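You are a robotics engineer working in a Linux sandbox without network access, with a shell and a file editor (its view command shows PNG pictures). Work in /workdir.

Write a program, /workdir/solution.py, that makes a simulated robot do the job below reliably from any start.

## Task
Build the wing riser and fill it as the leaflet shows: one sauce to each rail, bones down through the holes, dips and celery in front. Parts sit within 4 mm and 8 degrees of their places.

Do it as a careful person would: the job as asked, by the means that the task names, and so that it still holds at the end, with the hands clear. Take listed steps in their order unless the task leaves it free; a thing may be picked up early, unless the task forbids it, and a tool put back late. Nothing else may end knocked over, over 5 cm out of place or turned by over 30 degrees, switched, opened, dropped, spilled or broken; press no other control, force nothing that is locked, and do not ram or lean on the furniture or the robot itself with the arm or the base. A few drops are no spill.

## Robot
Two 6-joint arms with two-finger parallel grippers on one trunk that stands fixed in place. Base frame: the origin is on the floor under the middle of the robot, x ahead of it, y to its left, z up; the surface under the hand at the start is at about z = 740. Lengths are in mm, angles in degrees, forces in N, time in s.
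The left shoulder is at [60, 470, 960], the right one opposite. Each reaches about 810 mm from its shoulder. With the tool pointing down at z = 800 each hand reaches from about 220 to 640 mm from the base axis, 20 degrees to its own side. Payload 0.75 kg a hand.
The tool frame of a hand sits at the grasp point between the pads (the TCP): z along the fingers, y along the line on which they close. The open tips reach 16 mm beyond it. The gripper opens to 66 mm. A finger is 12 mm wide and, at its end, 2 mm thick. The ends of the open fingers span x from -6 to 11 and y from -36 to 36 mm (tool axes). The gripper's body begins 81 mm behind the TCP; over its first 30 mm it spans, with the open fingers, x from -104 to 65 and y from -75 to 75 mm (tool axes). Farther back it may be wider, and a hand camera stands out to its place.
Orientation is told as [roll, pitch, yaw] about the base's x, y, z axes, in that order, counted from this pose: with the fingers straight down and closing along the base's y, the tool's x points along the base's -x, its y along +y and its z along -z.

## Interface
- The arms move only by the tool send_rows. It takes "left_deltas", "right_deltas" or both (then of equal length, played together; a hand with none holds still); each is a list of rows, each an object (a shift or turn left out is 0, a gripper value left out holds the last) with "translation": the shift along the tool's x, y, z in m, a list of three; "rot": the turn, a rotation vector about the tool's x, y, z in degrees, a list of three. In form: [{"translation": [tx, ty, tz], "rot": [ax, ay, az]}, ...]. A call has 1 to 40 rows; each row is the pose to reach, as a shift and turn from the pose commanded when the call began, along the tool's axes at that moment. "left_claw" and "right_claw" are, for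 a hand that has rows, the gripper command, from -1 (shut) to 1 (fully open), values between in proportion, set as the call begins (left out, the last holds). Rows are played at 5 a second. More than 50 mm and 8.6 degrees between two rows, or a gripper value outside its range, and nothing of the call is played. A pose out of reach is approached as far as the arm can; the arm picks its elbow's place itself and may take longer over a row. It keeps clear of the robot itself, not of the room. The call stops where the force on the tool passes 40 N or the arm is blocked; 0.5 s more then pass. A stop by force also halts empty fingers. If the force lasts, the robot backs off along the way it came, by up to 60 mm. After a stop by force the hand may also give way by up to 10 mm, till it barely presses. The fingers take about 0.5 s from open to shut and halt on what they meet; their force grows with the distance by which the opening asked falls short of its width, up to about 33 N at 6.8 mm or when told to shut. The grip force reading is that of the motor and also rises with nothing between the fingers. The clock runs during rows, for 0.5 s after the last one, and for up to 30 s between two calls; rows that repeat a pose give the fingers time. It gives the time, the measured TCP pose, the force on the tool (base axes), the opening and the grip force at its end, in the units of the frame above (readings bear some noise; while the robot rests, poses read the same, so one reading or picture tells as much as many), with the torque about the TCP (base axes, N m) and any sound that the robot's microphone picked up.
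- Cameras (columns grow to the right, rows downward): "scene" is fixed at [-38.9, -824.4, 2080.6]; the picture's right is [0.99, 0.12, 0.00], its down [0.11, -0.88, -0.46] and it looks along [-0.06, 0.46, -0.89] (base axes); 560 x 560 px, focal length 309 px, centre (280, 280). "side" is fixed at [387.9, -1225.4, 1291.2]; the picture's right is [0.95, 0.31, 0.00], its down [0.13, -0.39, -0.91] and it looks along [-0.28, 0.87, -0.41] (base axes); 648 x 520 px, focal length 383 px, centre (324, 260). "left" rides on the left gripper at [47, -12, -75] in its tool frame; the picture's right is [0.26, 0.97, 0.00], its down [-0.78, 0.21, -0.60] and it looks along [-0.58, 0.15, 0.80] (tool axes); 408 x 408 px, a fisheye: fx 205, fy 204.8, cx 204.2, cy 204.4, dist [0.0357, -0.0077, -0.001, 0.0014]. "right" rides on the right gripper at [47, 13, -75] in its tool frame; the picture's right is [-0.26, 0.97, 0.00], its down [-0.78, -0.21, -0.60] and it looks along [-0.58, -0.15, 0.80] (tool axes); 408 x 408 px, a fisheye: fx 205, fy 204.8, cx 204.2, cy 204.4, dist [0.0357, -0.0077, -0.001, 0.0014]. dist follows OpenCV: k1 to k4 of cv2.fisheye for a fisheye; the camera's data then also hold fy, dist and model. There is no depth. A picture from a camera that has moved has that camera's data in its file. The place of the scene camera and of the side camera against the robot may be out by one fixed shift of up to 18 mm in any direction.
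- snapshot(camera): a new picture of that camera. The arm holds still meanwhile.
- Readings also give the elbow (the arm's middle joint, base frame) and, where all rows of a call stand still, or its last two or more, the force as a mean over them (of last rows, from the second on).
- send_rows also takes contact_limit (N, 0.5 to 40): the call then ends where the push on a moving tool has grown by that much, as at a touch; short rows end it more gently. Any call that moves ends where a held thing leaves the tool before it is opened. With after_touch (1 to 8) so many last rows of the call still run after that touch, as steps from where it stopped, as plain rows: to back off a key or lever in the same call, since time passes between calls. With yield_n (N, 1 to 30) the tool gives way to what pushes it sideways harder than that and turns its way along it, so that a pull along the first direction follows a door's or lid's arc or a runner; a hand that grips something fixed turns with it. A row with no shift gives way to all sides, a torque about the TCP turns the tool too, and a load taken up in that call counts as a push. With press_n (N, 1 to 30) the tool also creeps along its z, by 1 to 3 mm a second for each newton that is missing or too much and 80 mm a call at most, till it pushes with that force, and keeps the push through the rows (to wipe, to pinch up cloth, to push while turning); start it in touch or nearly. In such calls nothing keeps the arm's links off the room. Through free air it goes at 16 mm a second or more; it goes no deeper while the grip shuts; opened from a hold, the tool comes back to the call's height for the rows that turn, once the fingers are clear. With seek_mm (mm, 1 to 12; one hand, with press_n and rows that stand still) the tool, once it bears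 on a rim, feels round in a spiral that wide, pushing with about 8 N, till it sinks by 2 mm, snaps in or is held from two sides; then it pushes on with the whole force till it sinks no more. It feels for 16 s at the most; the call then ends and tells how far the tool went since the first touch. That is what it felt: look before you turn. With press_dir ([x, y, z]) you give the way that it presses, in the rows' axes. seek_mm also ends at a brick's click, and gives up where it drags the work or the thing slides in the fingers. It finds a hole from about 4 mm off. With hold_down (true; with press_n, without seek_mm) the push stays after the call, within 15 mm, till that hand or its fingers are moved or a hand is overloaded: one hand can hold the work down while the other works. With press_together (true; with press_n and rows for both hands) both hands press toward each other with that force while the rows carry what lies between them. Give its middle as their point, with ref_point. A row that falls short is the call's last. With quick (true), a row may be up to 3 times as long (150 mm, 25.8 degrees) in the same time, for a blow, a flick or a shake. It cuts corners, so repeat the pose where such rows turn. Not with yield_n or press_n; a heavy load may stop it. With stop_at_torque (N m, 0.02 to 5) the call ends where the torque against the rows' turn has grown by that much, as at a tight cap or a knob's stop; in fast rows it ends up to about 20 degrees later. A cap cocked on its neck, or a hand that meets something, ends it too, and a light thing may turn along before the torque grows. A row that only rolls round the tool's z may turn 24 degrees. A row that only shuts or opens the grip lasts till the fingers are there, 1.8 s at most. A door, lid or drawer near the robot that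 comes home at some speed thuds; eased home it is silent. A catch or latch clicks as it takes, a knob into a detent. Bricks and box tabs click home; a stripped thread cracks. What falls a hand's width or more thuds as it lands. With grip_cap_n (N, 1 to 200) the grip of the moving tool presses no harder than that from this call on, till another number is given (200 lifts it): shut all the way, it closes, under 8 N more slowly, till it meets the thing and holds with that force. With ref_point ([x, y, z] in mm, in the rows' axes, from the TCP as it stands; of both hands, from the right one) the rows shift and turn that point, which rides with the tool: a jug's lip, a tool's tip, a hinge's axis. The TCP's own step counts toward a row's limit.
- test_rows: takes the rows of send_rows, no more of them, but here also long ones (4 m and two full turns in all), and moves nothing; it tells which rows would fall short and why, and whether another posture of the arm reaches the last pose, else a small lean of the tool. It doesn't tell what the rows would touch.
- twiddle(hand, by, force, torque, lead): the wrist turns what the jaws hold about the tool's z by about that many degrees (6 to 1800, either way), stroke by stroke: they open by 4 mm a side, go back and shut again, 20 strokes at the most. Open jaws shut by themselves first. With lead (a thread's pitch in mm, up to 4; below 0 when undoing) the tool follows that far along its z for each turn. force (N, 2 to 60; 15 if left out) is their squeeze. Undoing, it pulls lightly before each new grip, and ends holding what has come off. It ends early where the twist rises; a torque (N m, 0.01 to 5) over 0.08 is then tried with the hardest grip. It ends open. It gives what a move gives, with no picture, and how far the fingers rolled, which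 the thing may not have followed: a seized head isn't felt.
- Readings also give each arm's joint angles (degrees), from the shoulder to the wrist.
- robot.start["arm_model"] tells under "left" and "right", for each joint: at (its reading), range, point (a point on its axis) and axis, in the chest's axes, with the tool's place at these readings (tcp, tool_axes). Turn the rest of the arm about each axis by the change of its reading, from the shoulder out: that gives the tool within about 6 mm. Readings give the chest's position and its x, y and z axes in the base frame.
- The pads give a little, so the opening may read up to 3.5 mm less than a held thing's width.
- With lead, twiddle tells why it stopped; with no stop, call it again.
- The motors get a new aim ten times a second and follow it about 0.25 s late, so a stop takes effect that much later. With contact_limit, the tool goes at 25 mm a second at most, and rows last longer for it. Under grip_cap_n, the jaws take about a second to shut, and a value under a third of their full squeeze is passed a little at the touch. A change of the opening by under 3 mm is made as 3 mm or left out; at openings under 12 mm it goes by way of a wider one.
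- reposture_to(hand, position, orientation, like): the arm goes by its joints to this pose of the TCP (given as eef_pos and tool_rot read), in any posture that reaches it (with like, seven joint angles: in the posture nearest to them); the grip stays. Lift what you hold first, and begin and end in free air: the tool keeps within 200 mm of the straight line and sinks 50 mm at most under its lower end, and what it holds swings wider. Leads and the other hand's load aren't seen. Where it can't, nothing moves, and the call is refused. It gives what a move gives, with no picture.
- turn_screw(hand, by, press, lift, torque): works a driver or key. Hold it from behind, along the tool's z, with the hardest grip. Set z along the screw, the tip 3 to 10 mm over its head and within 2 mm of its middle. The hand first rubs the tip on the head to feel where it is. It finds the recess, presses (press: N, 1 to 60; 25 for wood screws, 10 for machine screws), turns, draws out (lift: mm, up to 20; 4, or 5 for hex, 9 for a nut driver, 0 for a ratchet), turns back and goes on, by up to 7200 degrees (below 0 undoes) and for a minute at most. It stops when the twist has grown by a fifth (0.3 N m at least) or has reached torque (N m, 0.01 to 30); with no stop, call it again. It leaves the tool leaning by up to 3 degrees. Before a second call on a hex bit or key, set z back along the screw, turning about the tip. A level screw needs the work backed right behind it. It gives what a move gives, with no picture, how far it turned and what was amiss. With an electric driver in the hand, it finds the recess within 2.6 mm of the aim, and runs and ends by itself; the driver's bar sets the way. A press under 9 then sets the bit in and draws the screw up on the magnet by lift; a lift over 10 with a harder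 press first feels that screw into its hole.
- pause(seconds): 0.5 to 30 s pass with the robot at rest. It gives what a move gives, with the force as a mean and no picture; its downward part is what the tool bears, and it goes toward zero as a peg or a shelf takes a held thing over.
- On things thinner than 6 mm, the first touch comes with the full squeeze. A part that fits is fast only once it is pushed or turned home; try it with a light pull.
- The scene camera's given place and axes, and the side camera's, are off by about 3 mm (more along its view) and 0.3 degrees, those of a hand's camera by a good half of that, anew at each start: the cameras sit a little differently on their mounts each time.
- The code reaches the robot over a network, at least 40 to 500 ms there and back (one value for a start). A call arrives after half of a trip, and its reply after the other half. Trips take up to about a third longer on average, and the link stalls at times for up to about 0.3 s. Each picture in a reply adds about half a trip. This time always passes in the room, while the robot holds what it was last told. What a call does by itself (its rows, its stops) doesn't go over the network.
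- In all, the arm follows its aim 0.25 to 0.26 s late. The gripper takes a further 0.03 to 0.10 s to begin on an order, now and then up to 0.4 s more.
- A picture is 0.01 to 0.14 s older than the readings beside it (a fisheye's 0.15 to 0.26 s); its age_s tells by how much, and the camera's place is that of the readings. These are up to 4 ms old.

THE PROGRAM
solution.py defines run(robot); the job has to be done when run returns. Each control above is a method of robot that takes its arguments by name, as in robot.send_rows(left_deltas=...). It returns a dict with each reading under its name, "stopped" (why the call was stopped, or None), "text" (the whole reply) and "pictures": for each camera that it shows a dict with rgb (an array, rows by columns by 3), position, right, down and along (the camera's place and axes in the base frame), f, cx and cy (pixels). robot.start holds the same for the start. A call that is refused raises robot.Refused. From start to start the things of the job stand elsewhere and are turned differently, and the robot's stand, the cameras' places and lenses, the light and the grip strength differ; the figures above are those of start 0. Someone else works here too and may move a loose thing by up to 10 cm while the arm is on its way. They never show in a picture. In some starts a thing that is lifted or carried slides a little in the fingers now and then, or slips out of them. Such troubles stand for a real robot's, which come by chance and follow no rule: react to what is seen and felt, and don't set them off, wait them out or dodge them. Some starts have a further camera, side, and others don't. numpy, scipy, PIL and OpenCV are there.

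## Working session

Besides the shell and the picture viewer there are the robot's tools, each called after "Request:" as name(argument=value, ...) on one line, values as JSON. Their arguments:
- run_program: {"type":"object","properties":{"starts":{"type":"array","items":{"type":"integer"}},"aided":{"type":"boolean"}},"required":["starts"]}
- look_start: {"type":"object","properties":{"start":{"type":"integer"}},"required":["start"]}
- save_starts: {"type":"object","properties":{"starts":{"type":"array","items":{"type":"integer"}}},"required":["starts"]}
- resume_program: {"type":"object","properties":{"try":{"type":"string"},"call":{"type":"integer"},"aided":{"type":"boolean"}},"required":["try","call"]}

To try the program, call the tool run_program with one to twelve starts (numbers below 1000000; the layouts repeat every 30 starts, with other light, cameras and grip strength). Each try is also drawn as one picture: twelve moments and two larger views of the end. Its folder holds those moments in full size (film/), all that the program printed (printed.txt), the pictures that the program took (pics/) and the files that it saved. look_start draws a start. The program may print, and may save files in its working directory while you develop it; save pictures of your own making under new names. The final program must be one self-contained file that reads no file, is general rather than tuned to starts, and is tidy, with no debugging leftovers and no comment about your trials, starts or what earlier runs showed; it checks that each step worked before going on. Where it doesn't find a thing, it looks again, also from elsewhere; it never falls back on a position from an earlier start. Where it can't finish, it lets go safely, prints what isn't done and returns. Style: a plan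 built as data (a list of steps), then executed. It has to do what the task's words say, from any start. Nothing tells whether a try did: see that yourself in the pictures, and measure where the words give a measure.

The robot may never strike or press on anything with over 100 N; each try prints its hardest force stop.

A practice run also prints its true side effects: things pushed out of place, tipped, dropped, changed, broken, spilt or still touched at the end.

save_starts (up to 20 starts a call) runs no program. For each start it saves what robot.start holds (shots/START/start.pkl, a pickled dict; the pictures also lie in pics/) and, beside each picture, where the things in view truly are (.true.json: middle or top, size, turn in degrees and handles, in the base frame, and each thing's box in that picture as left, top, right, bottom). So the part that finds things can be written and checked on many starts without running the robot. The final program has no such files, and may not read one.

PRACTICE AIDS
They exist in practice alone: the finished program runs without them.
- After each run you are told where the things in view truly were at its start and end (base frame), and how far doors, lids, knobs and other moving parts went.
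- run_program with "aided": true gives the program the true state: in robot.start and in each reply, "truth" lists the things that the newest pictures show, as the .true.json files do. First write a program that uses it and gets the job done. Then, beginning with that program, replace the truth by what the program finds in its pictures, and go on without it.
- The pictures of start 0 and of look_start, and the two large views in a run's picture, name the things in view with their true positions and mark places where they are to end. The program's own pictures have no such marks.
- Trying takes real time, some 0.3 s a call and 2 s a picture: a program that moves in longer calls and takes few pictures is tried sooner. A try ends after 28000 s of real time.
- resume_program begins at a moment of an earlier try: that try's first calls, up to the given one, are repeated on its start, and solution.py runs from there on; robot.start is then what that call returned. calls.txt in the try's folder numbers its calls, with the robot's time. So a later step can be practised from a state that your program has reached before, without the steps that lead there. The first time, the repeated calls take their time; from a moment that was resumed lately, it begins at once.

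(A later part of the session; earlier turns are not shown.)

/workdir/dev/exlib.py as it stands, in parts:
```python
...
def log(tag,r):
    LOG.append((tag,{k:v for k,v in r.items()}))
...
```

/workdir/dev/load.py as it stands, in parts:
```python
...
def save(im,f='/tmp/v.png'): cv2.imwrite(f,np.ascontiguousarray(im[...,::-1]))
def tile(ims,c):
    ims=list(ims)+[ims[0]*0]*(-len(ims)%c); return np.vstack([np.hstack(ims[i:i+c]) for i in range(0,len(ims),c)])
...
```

```bash
cd /workdir; cat src/a_geometry.py src/b_shapes.py src/c_vision.py; cat dev/load.py
```

```text
"""Build the wing riser and fill it as the leaflet shows.

The hand cameras match models of the parts to their pictures.  One Kalman filter holds
the poses of the parts together with the errors of both arms, so every picture also
calibrates the arm that took it.  Lengths are in mm, angles in degrees.
"""
import itertools
from collections import namedtuple

import cv2
import numpy as np
from scipy.spatial import ConvexHull
from scipy.spatial.transform import Rotation

# ---------------------------------------------------------------- geometry

X, Y, Z = np.eye(3)
RAD = np.pi / 180
TABLE = 740.0


def unit(v):
    v = np.asarray(v, float)
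    return v / (np.linalg.norm(v, axis=-1, keepdims=True) + 1e-12)


def skew(v):
    return np.array([[0, -v[2], v[1]], [v[2], 0, -v[0]], [-v[1], v[0], 0]])


def rot(vector):
    """Rotation matrix of a rotation vector."""
    return cv2.Rodrigues(np.asarray(vector, float) * RAD)[0]


def rotvec(matrix):
    return Rotation.from_matrix(matrix).as_rotvec() / RAD


def angle(a, b):
    return np.arccos(np.clip(unit(a) @ unit(b), -1, 1)) / RAD


def wrap(degrees):
    return (degrees + 180) % 360 - 180


def pose(place=(0, 0, 0), turn=None):
    m = np.eye(4)
    m[:3, 3] = place
    if turn is not None:
        m[:3, :3] = turn if np.ndim(turn) == 2 else rot(turn)
    return m


def inverse(m):
    return pose(-m[:3, :3].T @ m[:3, 3], m[:3, :3].T)


def apply(m, points):
    return np.asarray(points, float) @ m[:3, :3].T + m[:3, 3]


def shifted(m, by):
    return pose(by) @ m


def turned(m, vector, about):
    r = rot(vector)
    return pose(about - r @ about, r) @ m


def small_pose(twist):
    """Pose of a twist: a rotation vector, then a shift."""
    return pose(twist[3:], twist[:3])


def twist_of(m):
    return np.r_[rotvec(m[:3, :3]), m[:3, 3]]


def adjoint(m):
    """Carries a twist given in the frame m over to the frame in which m is given."""
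    r = m[:3, :3]
    a = np.zeros((6, 6))
    a[:3, :3] = a[3:, 3:] = r
    a[3:, :3] = skew(m[:3, 3]) @ r * RAD
    return a


def blend(a, b, share):
    return pose(a[:3, 3] + share * (b[:3, 3] - a[:3, 3]),
                rot(share * rotvec(b[:3, :3] @ a[:3, :3].T)) @ a[:3, :3])


def frame(z_axis, y_hint, place=(0, 0, 0)):
    z = unit(z_axis)
    x = unit(np.cross(y_hint, z))
    return pose(place, np.c_[x, np.cross(z, x), z])


def heading(degrees):
    return np.array([np.cos(degrees * RAD), np.sin(degrees * RAD), 0])


def bearing(v):
    return np.arctan2(v[1], v[0]) / RAD


# ---------------------------------------------------------------- kinematics

FINGERS_DOWN = np.diag([-1.0, 1, -1])
UPPER_ARM, UPPER_ARM_BEND, FOREARM, HAND = 305.85, 11.23, 300.0, 199.75
JOINT_LOW = np.array([-170, -100, 14, -170, -100, -170.0])
JOINT_HIGH = np.array([170, 69, 165, 170, 121, 170.0])
SIDE = {"left": -1, "right": 1}


def shoulder(hand):
    return np.array([60, -470.0 * SIDE[hand], 960])


def forward(hand, q):
    """The tool's pose, and each joint's axis and a point on it."""
    s = SIDE[hand]
    waist = rot(Z * s * q[0])
    forearm = waist @ rot(Y * (q[1] + q[2]))
    rolled = forearm @ rot(Z * s * q[3])
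    tool = rolled @ rot(Y * q[4]) @ rot(Z * s * q[5])
    root = shoulder(hand)
    elbow = root + waist @ rot(Y * (q[1] + UPPER_ARM_BEND))[:, 2] * UPPER_ARM
    wrist = elbow + forearm[:, 2] * FOREARM
    axes = np.array([s * Z, waist[:, 1], waist[:, 1], s * forearm[:, 2], rolled[:, 1], s * tool[:, 2]])
    points = np.array([root, root, elbow, wrist, wrist, wrist])
    return pose(wrist + tool[:, 2] * HAND, tool), axes, points


def solve(hand, tools):
    """Joint angles for tool poses (..., 4, 4): both wrist postures, NaN where out of reach."""
    s = SIDE[hand]
    w = tools[..., :3, 3] - tools[..., :3, 2] * HAND - shoulder(hand)
    d = np.linalg.norm(w, axis=-1)
    waist = np.arctan2(w[..., 1], w[..., 0])
    with np.errstate(invalid="ignore"):
        line = np.arccos(w[..., 2] / d)
        upper = line - np.arccos((UPPER_ARM ** 2 + d * d - FOREARM ** 2) / (2 * UPPER_ARM * d))
        fore = line + np.arccos((FOREARM ** 2 + d * d - UPPER_ARM ** 2) / (2 * FOREARM * d))
    cw, sw, cf, sf = np.cos(waist), np.sin(waist), np.cos(fore), np.sin(fore)
    to_forearm = np.stack([np.stack([cf * cw, cf * sw, -sf], -1), np.stack([-sw, cw, 0 * sw], -1),
                           np.stack([sf * cw, sf * sw, cf], -1)], -2)
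    m = to_forearm @ tools[..., :3, :3]
    upper = upper - UPPER_ARM_BEND * RAD
    first = np.stack([s * waist, upper, fore - upper, s * np.arctan2(m[..., 1, 2], m[..., 0, 2]),
                      np.arccos(np.clip(m[..., 2, 2], -1, 1)), s * np.arctan2(m[..., 2, 1], -m[..., 2, 0])], -1) / RAD
    second = wrap(first * [1, 1, 1, 1, -1, 1] + [0, 0, 0, 180, 0, 180])
    return np.stack([first, second], -2)


def solve_near(hand, tool, like):
    both = solve(hand, tool)
    return both[np.argmin(np.nan_to_num(np.abs(both - like)).sum(1))]


def within_limits(q, spare=0.0):
    return np.all((q >= JOINT_LOW + spare) & (q <= JOINT_HIGH - spare), axis=-1)


# ---------------------------------------------------------------- the parts' shapes

CUES = ("walnut", "wood", "light", "yellow", "brown", "red", "bone", "green", "pale")


class Shape:
    """Edge samples for the cameras, and solids for occlusion and clearance.

    A sample is a point with the normals of its two faces and the colour cue of its inside.
    It counts where it lies on the outline; a rim counts whenever its first face is in view.
    """

    def __init__(self, roughness=0.15):
        self.roughness = roughness
        self.samples, self.solids = [], []

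    def sample(self, point, first, second, cue, rim=False):
        self.samples.append([*point, *unit(first), *unit(second), CUES.index(cue), rim])

    def line(self, a, b, first, second, cue, rim=False, step=3.0):
        a, b = np.array(a, float), np.array(b, float)
        length = np.linalg.norm(b - a)
        for t in np.linspace(2, length - 2, max(int(length / step), 1)):
            self.sample(a + (b - a) * t / length, first, second, cue, rim)

    def prism(self, outline, u, v, low, high, cue, step=3.0):
        """An anticlockwise outline in the plane of u and v, drawn out along their cross product."""
        w = np.cross(u, v)
        corners = [a * u + b * v for a, b in outline]
        ends = corners[1:] + corners[:1]
        normals = [np.cross(b - a, w) for a, b in zip(corners, ends)]
        for i, (a, b) in enumerate(zip(corners, ends)):
            self.line(a + low * w, b + low * w, -w, normals[i], cue, step=step)
            self.line(a + high * w, b + high * w, w, normals[i], cue, step=step)
            if np.cross(normals[i - 1], normals[i]) @ w > 0:
                self.line(a + low * w, a + high * w, normals[i - 1], normals[i], cue, step=step)

    def lathe(self, foot, profile, cue, around=24, step=3.0):
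        """An upright body of revolution; the profile lists (radius, height) from the bottom up."""
        profile = np.array(profile, float)
        spans = np.diff(profile, axis=0)
        normals = unit(spans[:, ::-1] * [1, -1])
        half = 180 / around
        for a in np.arange(around) * 2 * half:
            def lift(flat, off=0.0):
                return flat[0] * heading(a + off) + flat[1] * Z
            for i, span in enumerate(spans):
                if i and normals[i - 1, 0] * normals[i, 1] > normals[i - 1, 1] * normals[i, 0]:
                    self.sample(foot + lift(profile[i]), lift(normals[i - 1]), lift(normals[i]), cue)
                count = int(round(abs(span[1]) / step))
                for t in (np.arange(count) + 0.5) / max(count, 1):
                    self.sample(foot + lift(profile[i] + t * span), lift(normals[i], -half), lift(normals[i], half), cue)

    def round_hole(self, centre, radius, count):
        for a in np.arange(count) * 360 / count:
            self.sample(centre + radius * heading(a), Z, -heading(a), "light", rim=True)

    def square_hole(self, x0, x1, y0, y1, z):
        corners = np.array([[x0, y0, z], [x1, y0, z], [x1, y1, z], [x0, y1, z]])
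        for a, b in zip(corners, np.roll(corners, -1, 0)):
            self.line(a, b, Z, np.cross(Z, b - a), "light", rim=True, step=4)

    def solid(self, low, high, rounded=False):
        """A box, or the ellipsoid that fits it."""
        low, high = np.array(low, float), np.array(high, float)
        self.solids.append([*(low + high) / 2, *(high - low) / 2, rounded])

    def done(self):
        table, solids = np.array(self.samples), np.array(self.solids)
        self.points, self.first, self.second = table[:, :3], table[:, 3:6], table[:, 6:9]
        self.cue, self.rim = table[:, 9].astype(int), table[:, 10] > 0
        self.centres, self.halves, self.rounded = solids[:, :3], solids[:, 3:6], solids[:, 6] > 0
        self.cloud = self.points[np.unique(np.round(self.points / 4), axis=0, return_index=True)[1]]
        self.middle = (self.points.min(0) + self.points.max(0)) / 2
        self.radius = np.linalg.norm(self.points - self.middle, axis=1).max()
        return self


def rectangle(x, y):
    return [(-x, -y), (x, -y), (x, y), (-x, y)]


# The board's frame lies in the middle of its top, with x to its back.  The other frames lie
# under the middle of the part, but a lollipop's is in its meat, with the bone along -z.
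BOARD_THICKNESS = 20.0
RISER_X, GROOVE_Y, GROOVE_DEPTH = 40.0, 98.0, 12.0
FRONT_X, POCKET_PITCH, POCKET_DEPTH, CELERY_Y = -78.0, 62.0, 5.0, 115.0
STEP_RUN, STEP_TOPS, PEG_HEIGHT = 46.0, (54.0, 79.0, 104.0), 13.0
RAIL_THICKNESS, HOLE_PITCH = 10.0, 60.0
PAN_HEIGHT = 16.0
MEAT_RADIUS, BONE_END = 17.0, 63.0
CUP_RADIUS, CUP_HEIGHT = 23.0, 30.0
TRAY = TABLE + 4


def board_shape():
    s = Shape()
    s.prism(rectangle(120, 135), X, Y, -BOARD_THICKNESS, 0, "walnut", step=4)
    for side in (-1, 1):
        s.square_hole(RISER_X - 69.7, RISER_X + 69.7, side * GROOVE_Y - 5.2, side * GROOVE_Y + 5.2, 0)
        s.square_hole(FRONT_X - 37, FRONT_X + 37, side * CELERY_Y - 11.5, side * CELERY_Y + 11.5, 0)
    for k in (-1, 0, 1):
        s.round_hole(np.array([FRONT_X, k * POCKET_PITCH, 0]), 22.7, 28)
    s.solid((-120, -135, -BOARD_THICKNESS), (120, 135, 0))
    return s.done()


def side_shape():
    s = Shape()
    low, middle, high = STEP_TOPS
    s.prism([(-69, 0), (69, 0), (69, high), (23, high), (23, middle), (-23, middle), (-23, low), (-69, low)],
            X, Z, -4.5, 4.5, "wood")
    for k, top in enumerate(STEP_TOPS):
        x = (k - 1) * STEP_RUN
        s.solid((x - 23, -4.5, 0), (x + 23, 4.5, top))
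        s.solid((x - 3, -3, top), (x + 3, 3, top + PEG_HEIGHT))
        s.lathe(np.array([x, 0, top]), [(3.5, 2), (3.5, 10), (2.5, 12.3), (0, 13)], "wood", around=12)
    return s.done()


def rail_shape():
    s = Shape()
    s.prism(rectangle(18, 113), X, Y, 0, RAIL_THICKNESS, "wood")
    for k in (-1, 0, 1):
        s.round_hole(np.array([0, k * HOLE_PITCH, RAIL_THICKNESS]), 6.5, 16)
    for k in (-1, 1):
        s.round_hole(np.array([0, k * GROOVE_Y, RAIL_THICKNESS]), 4.2, 12)
    s.solid((-18, -113, 0), (18, 113, RAIL_THICKNESS))
    return s.done()


def pan_shape():
    s = Shape(roughness=0.4)
    for k in (-1, 1):
        s.line((k * 65, -72, 15), (k * 65, 72, 15), Z, k * X, "light", rim=True)
        s.line((-52, k * 85, 15), (52, k * 85, 15), Z, k * Y, "light", rim=True)
        s.solid((k * 63.5 - 1.5, -83, 0), (k * 63.5 + 1.5, 83, PAN_HEIGHT))
        s.solid((-63, k * 83.5 - 1.5, 0), (63, k * 83.5 + 1.5, PAN_HEIGHT))
    s.solid((-63, -83, 0), (63, 83, 1.5))
    return s.done()


def lollipop_shape(colour):
    s = Shape(roughness=0.6)
    arc = np.radians(np.arange(-60, 91, 15))
    s.lathe(np.zeros(3), np.c_[MEAT_RADIUS * np.cos(arc), 20 * np.sin(arc)], colour)
    s.lathe(np.zeros(3), [(0, -BONE_END), (4, -62), (5.3, -58), (4, -48), (4, -22)], "bone", around=16)
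    s.solid((-MEAT_RADIUS, -MEAT_RADIUS, -20), (MEAT_RADIUS, MEAT_RADIUS, 20), rounded=True)
    s.solid((-3.5, -3.5, -BONE_END), (3.5, 3.5, -18))
    return s.done()


def cup_shape(colour):
    s = Shape(roughness=0.3)
    s.lathe(np.zeros(3), [(0, 0), (19, 0), (CUP_RADIUS, CUP_HEIGHT), (0, CUP_HEIGHT)], colour, around=36)
    s.solid((-15, -15, 0), (15, 15, CUP_HEIGHT))
    return s.done()


def celery_shape():
    s = Shape(roughness=0.4)
    s.prism([(-4, 0), (4, 0), (8, 5), (8, 10), (-8, 10), (-8, 5)], Y, Z, -33, 33, "green")
    s.solid((-33, -7, 0), (33, 7, 9))
    return s.done()


# A finger's corners, with y counted outward from its pad, and the rest of the hand in tool axes.
FINGER = np.array([(x, y, z) for x, z, ys in [(8, 17, (0, 2.5)), (0, 16, (0, 2.5)), (11, 0, (1, 8.5)), (-6, 0, (1, 8.5)),
                                              (18.5, -33, (5, 21)), (24, -43, (6, 26)), (24, -53, (6, 26)),
                                              (-22, -52, (6, 25)), (19, -81, (6, 26)), (-17, -81, (6, 26))] for y in ys], float)


# ---------------------------------------------------------------- pictures

def ramp(value, zero, one):
    return np.clip((value - zero) / (one - zero), 0, 1)


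def grey_point(rgb):
    """A camera's colour cast, taken from the grey room."""
    smooth = cv2.GaussianBlur(rgb, (0, 0), 1).astype(np.float32)
    grey = smooth[(rgb.max(2) < 235) & (rgb.min(2) > 80)]
    return np.median(grey / grey[:, 1:2], axis=0)


def colour_cues(rgb, grey):
    """One map for each of CUES: how much a pixel looks like that material."""
    smooth = cv2.GaussianBlur(rgb.astype(np.float32), (0, 0), 0.8)
    burnt = ramp(smooth.min(2, keepdims=True), 235, 252)
    f = np.log(smooth / (grey + (1 - grey) * burnt) + 6).astype(np.float32)
    u, v = f[..., 0] - f[..., 1], f[..., 1] - f[..., 2]
    hue, strength, level = np.arctan2(v, u) / RAD, np.hypot(u, v), f.mean(2)

    def band(a, b, c, d):
        return ramp(hue, a, b) * ramp(hue, d, c)

    maps = {
        "walnut": band(5, 22, 47, 56) * ramp(strength, 0.04, 0.11) * ramp(strength, 0.62, 0.52) * ramp(level, 3.2, 3.6),
        "wood": band(44, 53, 92, 102) * ramp(strength, 0.15, 0.25) * ramp(strength, 0.85, 0.7),
        "light": level * 2,
        "yellow": band(60, 68, 95, 105) * ramp(strength, 0.35, 0.55),
        "brown": band(-20, 0, 30, 40) * ramp(strength, 0.1, 0.2) * ramp(strength, 0.75, 0.6),
        "red": band(-15, -3, 28, 36) * ramp(strength, 0.4, 0.62),
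        "bone": band(36, 48, 92, 108) * ramp(strength, 0.06, 0.14) * ramp(strength, 0.55, 0.4) * ramp(level, 3.9, 4.4),
        "green": band(92, 101, 150, 170) * ramp(strength, 0.1, 0.22),
        "pale": band(55, 72, 115, 135) * ramp(strength, 0.02, 0.06) * ramp(strength, 0.25, 0.18) * ramp(level, 4.3, 4.7),
    }
    return np.stack([maps[name] for name in CUES]).astype(np.float32)


class Picture:
    """A hand camera's picture, with its fisheye lens and a mask for the hand's own fingers."""

    def __init__(self, data, grey, mount, width):
        self.rgb = data["rgb"]
        self.focal = np.array([data["f"], data.get("fy", data["f"])])
        self.centre = np.array([data["cx"], data["cy"]])
        self.dist = np.asarray(data["dist"], float)
        self.colour = cv2.GaussianBlur(self.rgb.astype(np.float32), (0, 0), 0.6)
        self.cues = colour_cues(self.rgb, grey)
        self.clear = self.clear_of_hand(inverse(mount), width)

    def project(self, points):
        off = np.hypot(points[..., 0], points[..., 1]) + 1e-9
        theta = np.minimum(np.arctan2(off, points[..., 2]), 1.7)
        bent = theta * np.polyval([*self.dist[::-1], 1], theta ** 2)
        return points[..., :2] * (bent / off)[..., None] * self.focal + self.centre

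    def rays(self, pixels):
        flat = (np.asarray(pixels, float) - self.centre) / self.focal
        theta = bent = np.linalg.norm(flat, axis=-1, keepdims=True) + 1e-9
        for _ in range(5):
            theta = bent / np.polyval([*self.dist[::-1], 1], theta ** 2)
        return np.concatenate([flat / bent * np.sin(theta), np.cos(theta)], -1)

    def clear_of_hand(self, to_camera, width):
        mask = np.zeros(self.rgb.shape[:2], np.uint8)
        cv2.circle(mask, tuple(np.round(self.centre).astype(int).tolist()), int(1.1 * self.focal[0]), 1, -1)
        for side in (-1, 1):
            corners = self.project(apply(to_camera, (FINGER + Y * width / 2) * [1, side, 1]))
            tip, base = corners[FINGER[:, 2] > -40], corners[FINGER[:, 2] < -30]
            for piece in (tip, base):
                cv2.fillConvexPoly(mask, cv2.convexHull(np.round(piece).astype(np.int32)), 0)
        rim = np.array([(-22, y, -77.5) for y in np.linspace(-300, 300, 121)])
        edge = self.project(apply(to_camera, rim))
        outline = np.vstack([edge, [edge[-1, 0], 1000], [edge[0, 0], 1000]])
        cv2.fillPoly(mask, [np.round(outline).astype(np.int32)], 0)
        mask[[0, -1]] = mask[:, [0, -1]] = 0
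        return cv2.erode(mask, np.ones((5, 5), np.uint8)).astype(np.float32)


def lookup(image, pixels):
    """The image's values at an array of pixels, 0 outside it."""
    flat = np.asarray(pixels, np.float32)
    return cv2.remap(image, flat if flat.ndim == 3 else flat[None], None, cv2.INTER_LINEAR)[slice(None) if flat.ndim == 3 else 0]


def hidden(points, eye, bodies):
    """Which points lie behind one of the bodies, each a shape and its pose."""
    out = np.zeros(len(points), bool)
    for shape, where in bodies:
        back = inverse(where)
        start = apply(back, eye)
        way = apply(back, points) - start
        reach = 1 - 1.0 / np.linalg.norm(way, axis=1)
        nearest = np.clip(((shape.middle - start) * way).sum(1) / (way * way).sum(1), 0, 1)
        near = np.flatnonzero(np.linalg.norm(start + way * nearest[:, None] - shape.middle, axis=1) < shape.radius)
        if not len(near):
            continue
        for centre, half, rounded in zip(shape.centres, shape.halves, shape.rounded):
            scale = half * 0.93 if rounded else half - 0.3
            o, d = (start - centre) / scale, way[near] / scale + 1e-12
            if rounded:
                t = np.clip(-(d @ o) / (d * d).sum(1), 0, reach[near])
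                out[near] |= np.linalg.norm(o + d * t[:, None], axis=1) < 1
            else:
                a, b = (-1 - o) / d, (1 - o) / d
                enter, leave = np.minimum(a, b).max(1), np.maximum(a, b).min(1)
                out[near] |= (enter < leave) & (enter < reach[near]) & (leave > 0)
    return out


Match = namedtuple("Match", "twist information seen edges inside misfit")
NO_MATCH = Match(None, None, 0, 0.0, 0.0, 0.0)
SPREAD = np.random.default_rng(0).standard_normal((400, 6))


class Outline:
    """The visible edge samples of a shape at one pose, and the edges that the picture has near them."""

    def __init__(self, picture, shape, in_camera, others, covariance):
        eye = inverse(in_camera)[:3, 3]
        view = unit(eye - shape.points)
        a, b = (shape.first * view).sum(1), (shape.second * view).sum(1)
        index = np.flatnonzero(np.where(shape.rim, a > 0.2, a * b < 0))
        pixels = picture.project(apply(in_camera, shape.points[index]))
        spaced = np.unique(np.round(pixels / 3.5), axis=0, return_index=True)[1]
        index = index[spaced[lookup(picture.clear, pixels[spaced]) > 0.99]] if len(index) else index
        index = index[~hidden(apply(in_camera, shape.points[index]), np.zeros(3), others + [(shape, in_camera)])]
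        self.count = len(index)
        if self.count < 6:
            return
        points, a, b = shape.points[index], a[index, None], b[index, None]
        outward = unit((shape.second[index] * a - shape.first[index] * b) * np.sign(a))
        along = np.cross(outward, view[index])
        self.pixels = picture.project(apply(in_camera, points))
        tangent = unit(picture.project(apply(in_camera, points + 0.05 * along)) - self.pixels)
        self.normal = tangent[:, ::-1] * [1, -1]
        gain = ((picture.project(apply(in_camera, points + 0.05 * outward)) - self.pixels) * self.normal).sum(1) / 0.05
        self.normal *= np.sign(gain)[:, None]
        self.gain = np.abs(gain)
        self.slope = np.c_[np.cross(points, outward) * RAD, outward] * self.gain[:, None]
        self.spread = np.sqrt(np.einsum("ij,jk,ik->i", self.slope, covariance, self.slope))
        self.cue, self.index = shape.cue[index], index
        self.search(picture, int(np.clip(3 * np.percentile(self.spread, 80) + 3, 4, 45)))

    def search(self, picture, reach):
        steps = np.arange(-reach - 3, reach + 4)
        across = self.pixels[:, None] + self.normal[:, None] * steps[:, None]
        sideways = self.normal[:, None, ::-1] * [1, -1]
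        colour = sum(lookup(picture.colour, across + k * sideways) for k in (-1, 0, 1)) / 3
        cue = np.zeros(across.shape[:2], np.float32)
        for k in np.unique(self.cue):
            cue[self.cue == k] = lookup(picture.cues[k], across[self.cue == k])
        clear = lookup(picture.clear, across) > 0.99
        change = np.linalg.norm(colour[:, 2:] - colour[:, :-2], axis=2)
        before, here, after = change[:, 1:-3], change[:, 2:-2], change[:, 3:-1]
        inner, outer = (cue[:, :-6] + cue[:, 1:-5]) / 2, (cue[:, 6:] + cue[:, 5:-1]) / 2
        peak = (here >= before) & (here > after) & clear[:, 1:-5] & clear[:, 5:-1]
        self.strength = peak * ramp(here, 4, 16) * ramp(inner - outer, 0.12, 0.5)
        self.offset = steps[3:-3] + np.clip((before - after) / (2 * (before - 2 * here + after) - 1e-6), -0.5, 0.5)
        self.inner, self.reach = inner, reach

    def scores(self, shifts, blur):
        """How well the edges agree with each row of predicted shifts."""
        soft = np.zeros_like(self.strength)
        size = int(2.5 * blur) + 1
        padded = np.pad(self.strength, ((0, 0), (size, size)))
        for k in range(-size, size + 1):
            soft = np.maximum(soft, padded[:, size + k:padded.shape[1] - size + k] * np.exp(-0.5 * (k / blur) ** 2))
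        column = np.clip(np.round(shifts).astype(int) + self.reach, 0, 2 * self.reach)
        return soft[np.arange(self.count), column].sum(-1)

    def refine(self, twist, prior, stiffness, noise, widths):
        """Robust least squares against a prior twist; gives the twist, its information and each sample's share."""
        rows = np.arange(self.count)
        for width in widths:
            shift = self.slope @ twist
            share = self.strength / (1 + ((self.offset - shift[:, None]) / (width * noise[:, None])) ** 2) ** 2
            best = share.argmax(1)
            share, target = share[rows, best], self.offset[rows, best]
            weighted = self.slope * (share / (max(width / 2, 1) * noise) ** 2)[:, None]
            information = weighted.T @ self.slope
            twist = np.linalg.solve(information + stiffness, weighted.T @ target + stiffness @ prior)
        return twist, information, share


def match(picture, shape, in_camera, others, covariance):
    """Fit a shape to a picture; the covariance and the twist found are in the shape's frame."""
    stiffness = np.linalg.inv(covariance)
    total, spread = np.zeros(6), covariance
    for _ in range(4):
        outline = Outline(picture, shape, in_camera @ small_pose(total), others, spread)
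        if outline.count < 6:
            return NO_MATCH
        noise = np.hypot(0.6, shape.roughness * outline.gain)
        width = np.percentile(outline.spread, 70)
        starts = [np.zeros(6)]
        if width > 1.5:
            tries = SPREAD @ np.linalg.cholesky(spread).T
            score = outline.scores(tries @ outline.slope.T, max(1.2, width / 3)) - (SPREAD ** 2).sum(1)
            starts += list(tries[np.argsort(-score)[:4]])
        widths = np.geomspace(max(width, 3), 2, 8)
        fits = [outline.refine(start, -total, stiffness, noise, widths) for start in starts]
        step, information, share = max(fits, key=lambda f: f[2].sum() - 0.5 * (total + f[0]) @ stiffness @ (total + f[0]))
        total = twist_of(small_pose(total) @ small_pose(step))
        shift = outline.slope @ step
        if np.abs(shift).max() < 2.5:
            break
        spread = 6 * np.linalg.inv(information + 5 * stiffness)
    column = np.clip(np.round(shift).astype(int) + outline.reach, 0, 2 * outline.reach)
    coloured = outline.cue != CUES.index("light")
    inside = outline.inner[np.arange(outline.count), column][coloured]
    return Match(total, information, outline.count, float((share > 0.25).mean()),
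                 float(inside.mean()) if len(inside) else 1.0, float(total @ stiffness @ total))


import glob,os,pickle,sys
_src=''.join(open(f).read() for f in sorted(glob.glob('/workdir/src/[a-z]_*.py')))
open('/tmp/_all.py','w').write(_src)
exec(compile(_src,'/tmp/_all.py','exec'))
np.set_printoptions(precision=2,suppress=True,linewidth=170)
def save(im,f='/tmp/v.png'): cv2.imwrite(f,np.ascontiguousarray(im[...,::-1]))
def tile(ims,c):
    ims=list(ims)+[ims[0]*0]*(-len(ims)%c); return np.vstack([np.hstack(ims[i:i+c]) for i in range(0,len(ims),c)])
def read_tool(r,h): return pose(r[h+'_eef_pos'],Rotation.from_euler('xyz',r[h+'_tool_rot'],degrees=True).as_matrix()@FINGERS_DOWN)
def read_q(r,h): return solve_near(h,read_tool(r,h),np.array(r[h+'_joint angles'])[[0,1,3,4,5,6]])
def cam_pose(p):
    U,_,V=np.linalg.svd(np.c_[p['right'],p['down'],p['along']]); return pose(p['position'],U@V)
def things(r):
    t=r['truth']; return t['things'] if isinstance(t,dict) else t
def overlay(pic,bodies,s=2,color=(0,255,0),im=None):
    if im is None:
        im=cv2.resize(pic.rgb,None,fx=s,fy=s,interpolation=cv2.INTER_CUBIC)
        c,_=cv2.findContours(cv2.resize(pic.clear,None,fx=s,fy=s).astype(np.uint8),cv2.RETR_LIST,cv2.CHAIN_APPROX_NONE); cv2.drawContours(im,c,-1,(0,120,255),1)
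    for i,(sh,M) in enumerate(bodies):
        o=Outline(pic,sh,M,bodies[:i]+bodies[i+1:],np.eye(6)*.01)
        if o.count>=6:
            for u in o.pixels: cv2.circle(im,tuple(np.round(((u+.5)*s-.5)*16).astype(int).tolist()),10 if s>1.5 else 4,color,-1,cv2.LINE_AA,4)
    return im
```

```bash
cd /workdir; cat dev/exlib.py; cat dev/ex4.py; cat dev/fitc.py; cat dev/m6.py | head -80; cat dev/sheet.py; cat shots/10/pics/000_scene.true.json | head -60
```

```text
import numpy as np, pickle, time
from scipy.spatial.transform import Rotation as Rot
R0=np.diag([-1.,1,-1])
def rpy2R(r): return Rot.from_euler('xyz',r,degrees=True).as_matrix()@R0
def R2rpy(R): return Rot.from_matrix(R@R0).as_euler('xyz',degrees=True)
def rv(v): return Rot.from_rotvec(np.radians(v)).as_matrix()
def look(hand,cam,target,roll=0):
    """tool pose that puts the camera at cam, looking at target"""
    s=1 if hand=='left' else -1
    r=np.array([.26*s,.97,0]); a=np.array([-.58,.15*s,.80]); a/=np.linalg.norm(a); r-=a*(a@r); r/=np.linalg.norm(r)
    C=np.c_[r,np.cross(a,r),a]
    A=np.array(target,float)-cam; A/=np.linalg.norm(A)
    rr=np.array([0,1.,0]); rr-=A*(A@rr); rr/=np.linalg.norm(rr)
    W=rv(A*roll)@np.c_[rr,np.cross(A,rr),A]
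    R=W@C.T
    return np.array(cam)-R@np.array([47,-12.5*s,-75]),R
LOG=[]
def log(tag,r):
    LOG.append((tag,{k:v for k,v in r.items()}))
def dump(): pickle.dump(LOG,open('log.pkl','wb'))
SG={'left':-1,'right':1}
def Rz(a): c,s=np.cos(np.radians(a)),np.sin(np.radians(a)); return np.array([[c,-s,0],[s,c,0],[0,0,1]])
def Ry(a): c,s=np.cos(np.radians(a)),np.sin(np.radians(a)); return np.array([[c,0,s],[0,1,0],[-s,0,c]])
def Rx(a): c,s=np.cos(np.radians(a)),np.sin(np.radians(a)); return np.array([[1,0,0],[0,c,-s],[0,s,c]])
UP,FO,TL,OFF=305.85,300.,199.75,11.23
def fk(h,q):
    s=SG[h]; A=Rz(s*q[0]); F=A@Ry(q[1]+q[2])
    R=F@Rz(s*q[3])@Ry(q[4])@Rz(s*q[5])
    return np.array([60,-470.*s,960])+A@Ry(q[1]+OFF)[:,2]*UP+F[:,2]*FO+R[:,2]*TL,R
def ik(h,p,R,like=None):
    s=SG[h]; w=np.array(p)-R[:,2]*TL-np.array([60,-470.*s,960]); d=np.linalg.norm(w)
    if d>UP+FO: return None
    az=np.degrees(np.arctan2(w[1],w[0])); el=np.degrees(np.arccos(w[2]/d))
    a=np.degrees(np.arccos((UP**2+d*d-FO**2)/(2*UP*d))); b=np.degrees(np.arccos((FO**2+d*d-UP**2)/(2*FO*d)))
    q1=el-a-OFF; q2=el+b-q1
    M=(Rz(az)@Ry(q1+q2)).T@R
    q4=np.degrees(np.arccos(np.clip(M[2,2],-1,1))); q3=np.degrees(np.arctan2(M[1,2],M[0,2])); q5=np.degrees(np.arctan2(M[2,1],-M[2,0]))
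    wrap=lambda x:(x+180)%360-180
    c=[np.array([s*az,q1,q2,s*q3,q4,s*q5]),np.array([s*az,q1,q2,wrap(s*q3+180),-q4,wrap(s*q5+180)])]
    if like is None: return c[0]
    return min(c,key=lambda x:np.abs(x-like).sum())
def meas(r,h):
    p=np.array(r[h+'_eef_pos']); R=rpy2R(r[h+'_tool_rot']); j=np.array(r[h+'_joint angles'])[[0,1,3,4,5,6]]
    return p,R,ik(h,p,R,j),j
def row(p0,R0_,p,R):
    return {'translation':(R0_.T@(p-p0)/1000).tolist(),'rot':np.degrees(Rot.from_matrix(R0_.T@R).as_rotvec()).tolist()}
np.set_printoptions(precision=2,suppress=True,linewidth=160)
class XArm:
    def __init__(s,robot,h):
        s.robot,s.h=robot,h
    def jump(s,p,rpy):
        r=s.robot.reposture_to(hand=s.h,position=list(map(float,p)),orientation=list(map(float,rpy)))
        s.q=ik(s.h,p,rpy2R(rpy),meas(r,s.h)[3]); s.r=r; return r
    def path(s,qs,**kw):
        pts=[]; q0=s.q
        for q in qs:
            a,b=fk(s.h,q0),fk(s.h,q)
            n=int(max(np.abs(q-q0)@[1,1,1,1,1,1]/8,np.abs(q-q0)@[12,12,9,4,4,0]/45))+1
            pts+=[q0+(q-q0)*(i+1)/n for i in range(n)]; q0=q
        for i in range(0,len(pts),40):
            c=fk(s.h,s.q); ch=pts[i:i+40]
            s.r=s.robot.send_rows(**{s.h+'_deltas':[row(*c,*fk(s.h,q)) for q in ch]},**kw); s.q=ch[-1]
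            if s.r['stopped']: print('stopped',s.r['stopped'])
        return s.r
def run(robot):
    log('start',robot.start)
    A={h:XArm(robot,h) for h in SG}
    for h in A: A[h].jump([330,-470*SG[h],1000],[0,0,0])
    def go(h,p,rpy,up=14):
        q=ik(h,p,rpy2R(rpy)); u=np.array([0,-up,0,0,0,0])
        r=A[h].path([A[h].q+u,q+u,q])
        s=robot.snapshot(camera=h); s.pop('truth'); LOG.append((h,{**r,**s,'cmd':(p,rpy)}))
    rng=np.random.default_rng(1)
    for h,targets,zmin in [('right',[(500,-60,760),(450,-150,760),(420,-280,760),(450,-380,760),(560,-380,760),(600,-380,750),(520,-250,760)],825),('left',[(500,60,760),(450,180,760),(420,280,760),(570,300,760),(420,380,810),(420,420,810),(420,380,810)],835)]:
        o='left' if h=='right' else 'right'
        go(o,[330,-470*SG[o],1000],[0,0,0])
        for B in targets:
            B=np.array(B,float); n=0
            while n<6:
                d=rng.uniform(120,220); az=rng.uniform(-180,180); el=rng.uniform(0,65)
                cam=B+d*(Rz(az)@Ry(el))[:,2]
                p,R=look(h,cam,B+rng.normal(0,10,3),rng.uniform(-120,120))
                q=ik(h,p,R)
                if q is None or q[1]>62 or abs(q[5])>160 or abs(q[3])>120 or q[4]>115 or q[4]<15 or p[0]>620 or R[2,2]>-.3: continue
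                pts=np.array([p+R@v for v in [[0,36,16],[0,-36,16],[-104,75,-81],[-104,-75,-81],[65,75,-81],[65,-75,-81]]])
                if pts[:,2].min()<zmin-10 or pts[:,0].max()>700: continue
                if h=='left' and ((pts[:,1]>320)&(pts[:,1]<500)&(pts[:,0]<540)&(pts[:,2]<905)).any(): continue
                go(h,p,R2rpy(R)); n+=1
    for h in ['left','right']:
        go(h,[330,-470*SG[h],1000],[0,0,0])
    for h in ['left','right']:
        go(h,[620,-470*SG[h],1000],[0,-45,0],0)
        for c in [1,.5,0,-.5,-1]:
            r=robot.send_rows(**{h+'_deltas':[{}]*3,h+'_claw':c})
            s=robot.snapshot(camera=h); s.pop('truth'); LOG.append(('f'+h,{**r,**s})); print(h,c,r[h+'_gripper_width'],r[h+'_finger_force'])
    robot.send_rows(left_deltas=[{}]*3,left_claw=1,right_deltas=[{}]*3,right_claw=1)
    dump(); go('right',[400,-70,980],[80,0,0],0)
    for p,r_ in [([400,100,980],[-80,0,0]),([400,100,980],[-80,60,0]),([420,90,1050],[-30,0,-60]),([300,70,1000],[-40,-30,-20])]:
        go('left',p,r_,0); s=robot.snapshot(camera='right'); s.pop('truth'); LOG.append(('x',s))
    dump()
from fitb import *
def corr(img,mask,M,E,score,rng):
    P,D,A,B=E
    c=inv(M)[:3,3]; fa=((c-P)*A).sum(1)>0; fb=((c-P)*B).sum(1)>0
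    s=(fa!=fb)
    p=P[s]; uv=proj(tf(M,p)); t=proj(tf(M,p+D[s]*.1))-uv; t/=np.linalg.norm(t,axis=1,keepdims=True); n=np.c_[-t[:,1],t[:,0]]
    o=proj(tf(M,p+(A[s]+B[s])*.1))-uv; n*=np.sign((o*n).sum(1))[:,None]
    k=np.arange(-rng-3,rng+3.01,.5); g=uv[:,None]+n[:,None]*k[:,None]
    smp=lambda im:map_coordinates(im,[g[...,1],g[...,0]],order=1,cval=0)
    ok=smp(mask.astype(float))>.99
    gray=img.astype(float).sum(2)/3
    pr=smp(gray); sc=smp(score)
    gr=(pr[:,7:-5]-pr[:,5:-7]); ins=sc[:,1:-11]-sc[:,11:-1]; valid=ok[:,:-12]&ok[:,12:]&ok[:,[len(k)//2]]
    val=np.where(valid&(ins>.4),gr,0); j=val.argmax(1); ar=np.arange(len(j)); good=(val[ar,j]>12)&(j>1)&(j<val.shape[1]-2)
    jj=np.clip(j,2,val.shape[1]-3); a,b,c_=[np.abs(gr)[ar,jj+d] for d in(-2,0,2)]
    off=k[6:-6][jj]+np.clip((a-c_)/(2*(a-2*b+c_)-1e-9),-1,1)
    return p[good],(uv+n*off[:,None])[good],n[good]
def model(h,q,x):
    """x: 6 offsets, 3 sags, 6 mount, base tilt 2 + shift 3"""
    s=SG[h]; p,R=fk(h,q); A=Rz(s*q[0]); S=np.array([60,-470.*s,960]); El=S+A@Ry(q[1]+OFF)[:,2]*UP; Wr=p-R[:,2]*TL
    a=A[:,1]; g=np.array([0,0,-1.]); com=p-R[:,2]*110
    F=A@Ry(q[1]+q[2]); a4=(F@Rz(s*q[3]))[:,1]
    t1=(np.cross(com-S,g)@a+np.cross(El-S,g)@a+.5*np.cross(Wr-S,g)@a)/1000
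    t2=(np.cross(com-El,g)@a+.5*np.cross(Wr-El,g)@a)/400
    t3=s*np.cross(com-Wr,g)@F[:,2]/90; t4=np.cross(com-Wr,g)@a4/90
    dq=x[:6]+np.array([0,x[6]*t1,x[7]*t2,x[8]*t3,x[9]*t4,0])
    p,R=fk(h,q+dq)
    return T(rv([x[16],x[17],0]),S+x[18:21])@T(np.eye(3),-S)@T(R,p),T(rv(x[10:13]),x[13:16])
SIG=np.r_[[3]*6,[2]*4,[.3]*3,[1.5]*3,[.3]*2,[2]*3]
if __name__=='__main__':
  O=pickle.load(open('/tmp/fits.pkl','rb')); E=list(box_edges(240,270,-24,0)); OUT={}
  for (s,h),recs in O.items():
    st=np.array([r[0]['pictures'][h]['rgb'].mean(2) for r in recs])
    mask=cv2.erode((np.percentile(st,90,axis=0)>105).astype(np.uint8),np.ones((5,5)))>0
    W=recs[0][4]; qs=[meas(r[0],h)[2] for r in recs]; imgs=[r[0]['pictures'][h]['rgb'] for r in recs]; sc=[brown(i) for i in imgs]
    mount=inv(T(*fk(h,qs[0])[::-1]))@camT(recs[0][0]['pictures'][h])
    def Ms(x):
        out=[]
        for q in qs:
            H,m=model(h,q,x); out.append(inv(H@mount@m)@W)
        return out
    x=np.zeros(21)
    for rng,sg in [(30,8),(15,4),(8,2),(5,1),(4,1)]:
        cs=[corr(i,mask,M,E,c,rng) for i,M,c in zip(imgs,Ms(x),sc)]
        f=lambda x:np.concatenate([((proj(tf(M,p))-tg)*n).sum(1) for M,(p,tg,n) in zip(Ms(x),cs)]+[x/SIG*sg*.5])
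        r=least_squares(f,x,loss='cauchy',f_scale=sg,max_nfev=12); x=r.x
    print(s,h,'res',np.percentile(np.abs(r.fun),[50,90]),'off',x[:6],'sag',x[6:10],'mount',x[10:16],'base',x[16:])
    D=[];fin=[];raw=[]
    for q,i,M,c,rec in zip(qs,imgs,Ms(x),sc,recs):
        M2=M
        for rng,sg in [(5,1),(3,.3)]:
            p,tg,n=corr(i,mask,M2,E,c,rng)
            r=least_squares(lambda d:np.r_[((proj(tf(T(rv(d[:3]),d[3:])@M,p))-tg)*n).sum(1),d[:3]*.3,d[3:]*.1],np.zeros(6),loss='cauchy',f_scale=sg); M2=T(rv(r.x[:3]),r.x[3:])@M
        Ct=W@inv(M2); Cm=W@inv(M); D.append(np.r_[Ct[:3,3]-Cm[:3,3],np.degrees(Rot.from_matrix(Ct[:3,:3]@Cm[:3,:3].T).as_rotvec())]); fin.append((rec[0],M2,mask))
        C=camT(rec[0]['pictures'][h]); raw.append(np.r_[Ct[:3,3]-C[:3,3],np.degrees(Rot.from_matrix(Ct[:3,:3]@C[:3,:3].T).as_rotvec())])
    print('     leftover sd',np.std(D,0),'raw mean',np.mean(raw,0),'sd',np.std(raw,0)); OUT[s,h]=fin
  pickle.dump(OUT,open('/tmp/fits2.pkl','wb'))
from load import *
import time
O=pickle.load(open('/tmp/fits2.pkl','rb')); B=board_shape(); ims=[]
for (s,h),recs in O.items():
    st=pickle.load(open(f'../shots/{s}/start.pkl','rb')); g=grey_point(st['pictures'][h]['rgb']); mount=inverse(read_tool(st,h))@cam_pose(st['pictures'][h])
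    out=[]
    for r,M,mask in recs[:8]:
        t=time.time(); pic=Picture(r['pictures'][h],g,mount,66); t1=time.time()
        M=M@pose((0,0,-2))
        m=match(pic,B,M,[],np.diag([2,2,2,5,5,5.])**2); out.append('%d %.2f %.2f'%(m.seen,m.edges,m.inside))
    print(s,h,out,t1-t,time.time()-t1)
    ims.append(overlay(pic,[(B,M@small_pose(m.twist))],1.5))
save(tile(ims[:6],3))
import sys,glob,os
from PIL import Image, ImageDraw
def sheet(files,out,cols=2,size=816,rot=True):
    rows=(len(files)+cols-1)//cols
    W=Image.new('RGB',(cols*size,rows*size))
    for i,f in enumerate(files):
        a=Image.open(f).convert('RGB')
        if rot and a.size[0]==408: a=a.rotate(180)
        a=a.resize((size,int(size*a.size[1]/a.size[0])),Image.LANCZOS)
        ImageDraw.Draw(a).text((4,4),os.path.basename(f),fill=(255,255,0))
        W.paste(a,((i%cols)*size,(i//cols)*size))
    W.save(out)
if __name__=='__main__':
    d=sys.argv[1]; cols=int(sys.argv[2]); size=int(sys.argv[3])
    fs=[sorted(glob.glob(f'{d}/pics/{int(n):03d}_*.png'))[0] for n in sys.argv[4:]]
    sheet(fs,'/tmp/v.png',cols,size)
{"time_s": 0.0, "things": [{"name": "wing riser board", "centre": [512.0, 10.0, 752.0], "size": [270.0, 240.0, 24.0], "yaw": -90.0, "tilt": 0, "foot_top_z": [740.0, 764.0], "box": [386, 248, 439, 299]}, {"name": "drip pan", "centre": [415.0, 268.0, 752.0], "size": [170.0, 130.0, 16.0], "yaw": -90.0, "tilt": 0, "foot_top_z": [744.0, 760.0], "box": [378, 210, 404, 237]}, {"name": "stepped side", "centre": [419.0, 427.0, 802.0], "size": [9.0, 138.0, 117.0], "yaw": -90.0, "tilt": 0, "foot_top_z": [744.0, 861.0], "box": [378, 190, 401, 202]}, {"name": "stepped side", "centre": [419.0, 383.0, 802.0], "size": [9.0, 138.0, 117.0], "yaw": -90.0, "tilt": 0, "foot_top_z": [744.0, 861.0], "box": [378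, 197, 411, 211]}, {"name": "wing rail", "centre": [520.0, 315.0, 757.0], "size": [226.0, 36.0, 10.0], "yaw": -90.0, "tilt": 0, "foot_top_z": [752.0, 762.0], "box": [407, 202, 416, 237]}, {"name": "buffalo chicken lollipop", "centre": [492.0, -238.0, 760.0], "size": [35.0, 35.0, 83.0], "yaw": -90.0, "tilt": 85, "foot_top_z": [738.0, 781.0], "box": [400, 313, 420, 321]}, {"name": "buffalo chicken lollipop", "centre": [592.0, -299.0, 760.0], "size": [35.0, 35.0, 83.0], "yaw": -90.0, "tilt": 85, "foot_top_z": [738.0, 781.0], "box": [423, 329, 444, 337]}, {"name": "buffalo chicken lollipop", "centre": [393.0, -178.0, 760.0], "size": [35.0, 35.0, 83.0], "yaw": -90.0, "tilt": 85, "foot_top_z": [738.0, 781.0], "box": [378, 297, 397, 305]}, {"name": "wing rail", "centre": [576.0, 315.0, 757.0], "size": [226.0, 36.0, 10.0], "yaw": -90.0, "tilt": 0, "foot_top_z": [752.0, 762.0], "box": [417, 203, 427, 239]}, {"name": "barbecue chicken lollipop", "centre": [593.0, -179.0, 760.0], "size": [35.0, 35.0, 83.0], "yaw": -90.0, "tilt": 85, "foot_top_z": [738.0, 781.0], "box": [422, 304, 442, 312]}, {"name": "barbecue chicken lollipop", "centre": [392.0, -237.0, 760.0], "size": [35.0, 35.0, 83.0], "yaw": -90.0, "tilt": 85, "foot_top_z": [739.0, 781.0], "box": [378, 309, 397, 317]}, {"name": "barbecue chicken lollipop", "centre": [492.0, -298.0, 760.0], "size": [35.0, 35.0, 83.0], "yaw": -90.0, "tilt": 85, "foot_top_z": [739.0, 781.0], "box": [400, 325, 420, 333]}, {"name": "wing rail", "centre": [632.0, 315.0, 757.0], "size": [226.0, 36.0, 10.0], "yaw": -90.0, "tilt": 0, "foot_top_z": [752.0, 762.0], "box": [427, 205, 438, 241]}, {"name": "lemon chicken lollipop", "centre": [392.0, -297.0, 760.0], "size": [35.0, 35.0, 83.0], "yaw": -90.0, "tilt": 85, "foot_top_z": [739.0, 781.0], "box": [377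, 322, 397, 330]}, {"name": "lemon chicken lollipop", "centre": [493.0, -178.0, 760.0], "size": [35.0, 35.0, 83.0], "yaw": -90.0, "tilt": 85, "foot_top_z": [739.0, 781.0], "box": [400, 301, 419, 308]}, {"name": "lemon chicken lollipop", "centre": [592.0, -239.0, 760.0], "size": [35.0, 35.0, 83.0], "yaw": -90.0, "tilt": 85, "foot_top_z": [739.0, 781.0], "box": [422, 316, 443, 324]}]}
```

View /workdir/start0/pics/000_scene.png

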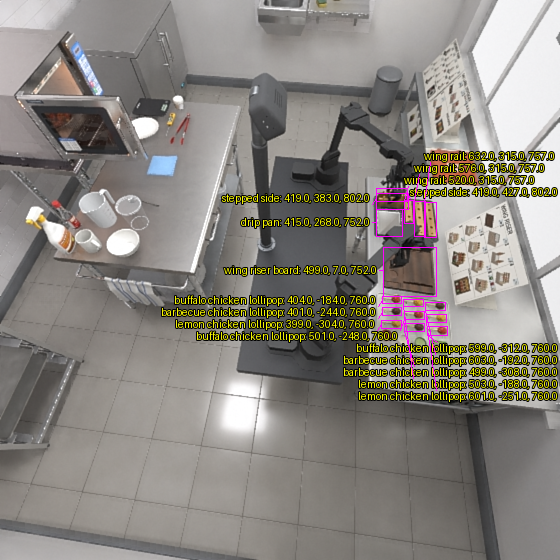

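```bash
cd /workdir/dev; python3 -c "
from load import *
L=pickle.load(open('../runs/008_start10/log.pkl','rb'))
print([(i,t) for i,(t,r) in enumerate(L)])
ims=[np.ascontiguousarray(r['pictures'][t]['rgb'][::-1,::-1]) for t,r in L if t=='left' and 'pictures' in r and t in r['pictures']]
idx=[i for i,(t,r) in enumerate(L) if t=='left']
out=[]
for i,im in zip(idx,ims):
    im=cv2.resize(im,(204,204),interpolation=cv2.INTER_AREA); cv2.putText(im,str(i),(3,14),0,.5,(255,255,0),1); out.append(im)
save(tile(out,8))
"
```

```text
[(0, 'start'), (1, 'left'), (2, 'right'), (3, 'right'), (4, 'right'), (5, 'right'), (6, 'right'), (7, 'right'), (8, 'right'), (9, 'right'), (10, 'right'), (11, 'right'), (12, 'right'), (13, 'right'), (14, 'right'), (15, 'right'), (16, 'right'), (17, 'right'), (18, 'right'), (19, 'right'), (20, 'right'), (21, 'right'), (22, 'right'), (23, 'right'), (24, 'right'), (25, 'right'), (26, 'right'), (27, 'right'), (28, 'right'), (29, 'right'), (30, 'right'), (31, 'right'), (32, 'right'), (33, 'right'), (34, 'right'), (35, 'right'), (36, 'right'), (37, 'right'), (38, 'right'), (39, 'right'), (40, 'right'), (41, 'right'), (42, 'right'), (43, 'right'), (44, 'right'), (45, 'left'), (46, 'left'), (47, 'left'), (48, 'left'), (49, 'left'), (50, 'left'), (51, 'left'), (52, 'left'), (53, 'left'), (54, 'left'), (55, 'left'), (56, 'left'), (57, 'left'), (58, 'left'), (59, 'left'), (60, 'left'), (61, 'left'), (62, 'left'), (63, 'left'), (64, 'left'), (65, 'left'), (66, 'left'), (67, 'left'), (68, 'left'), (69, 'left'), (70, 'left'), (71, 'left'), (72, 'left'), (73, 'left'), (74, 'left'), (75, 'left'), (76, 'left'), (77, 'left'), (78, 'left'), (79, 'left'), (80, 'left'), (81, 'left'), (82, 'left'), (83, 'left'), (84, 'left'), (85, 'left'), (86, 'left'), (87, 'left'), (88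, 'right'), (89, 'left'), (90, 'fleft'), (91, 'fleft'), (92, 'fleft'), (93, 'fleft'), (94, 'fleft'), (95, 'right'), (96, 'fright'), (97, 'fright'), (98, 'fright'), (99, 'fright'), (100, 'fright')]
```

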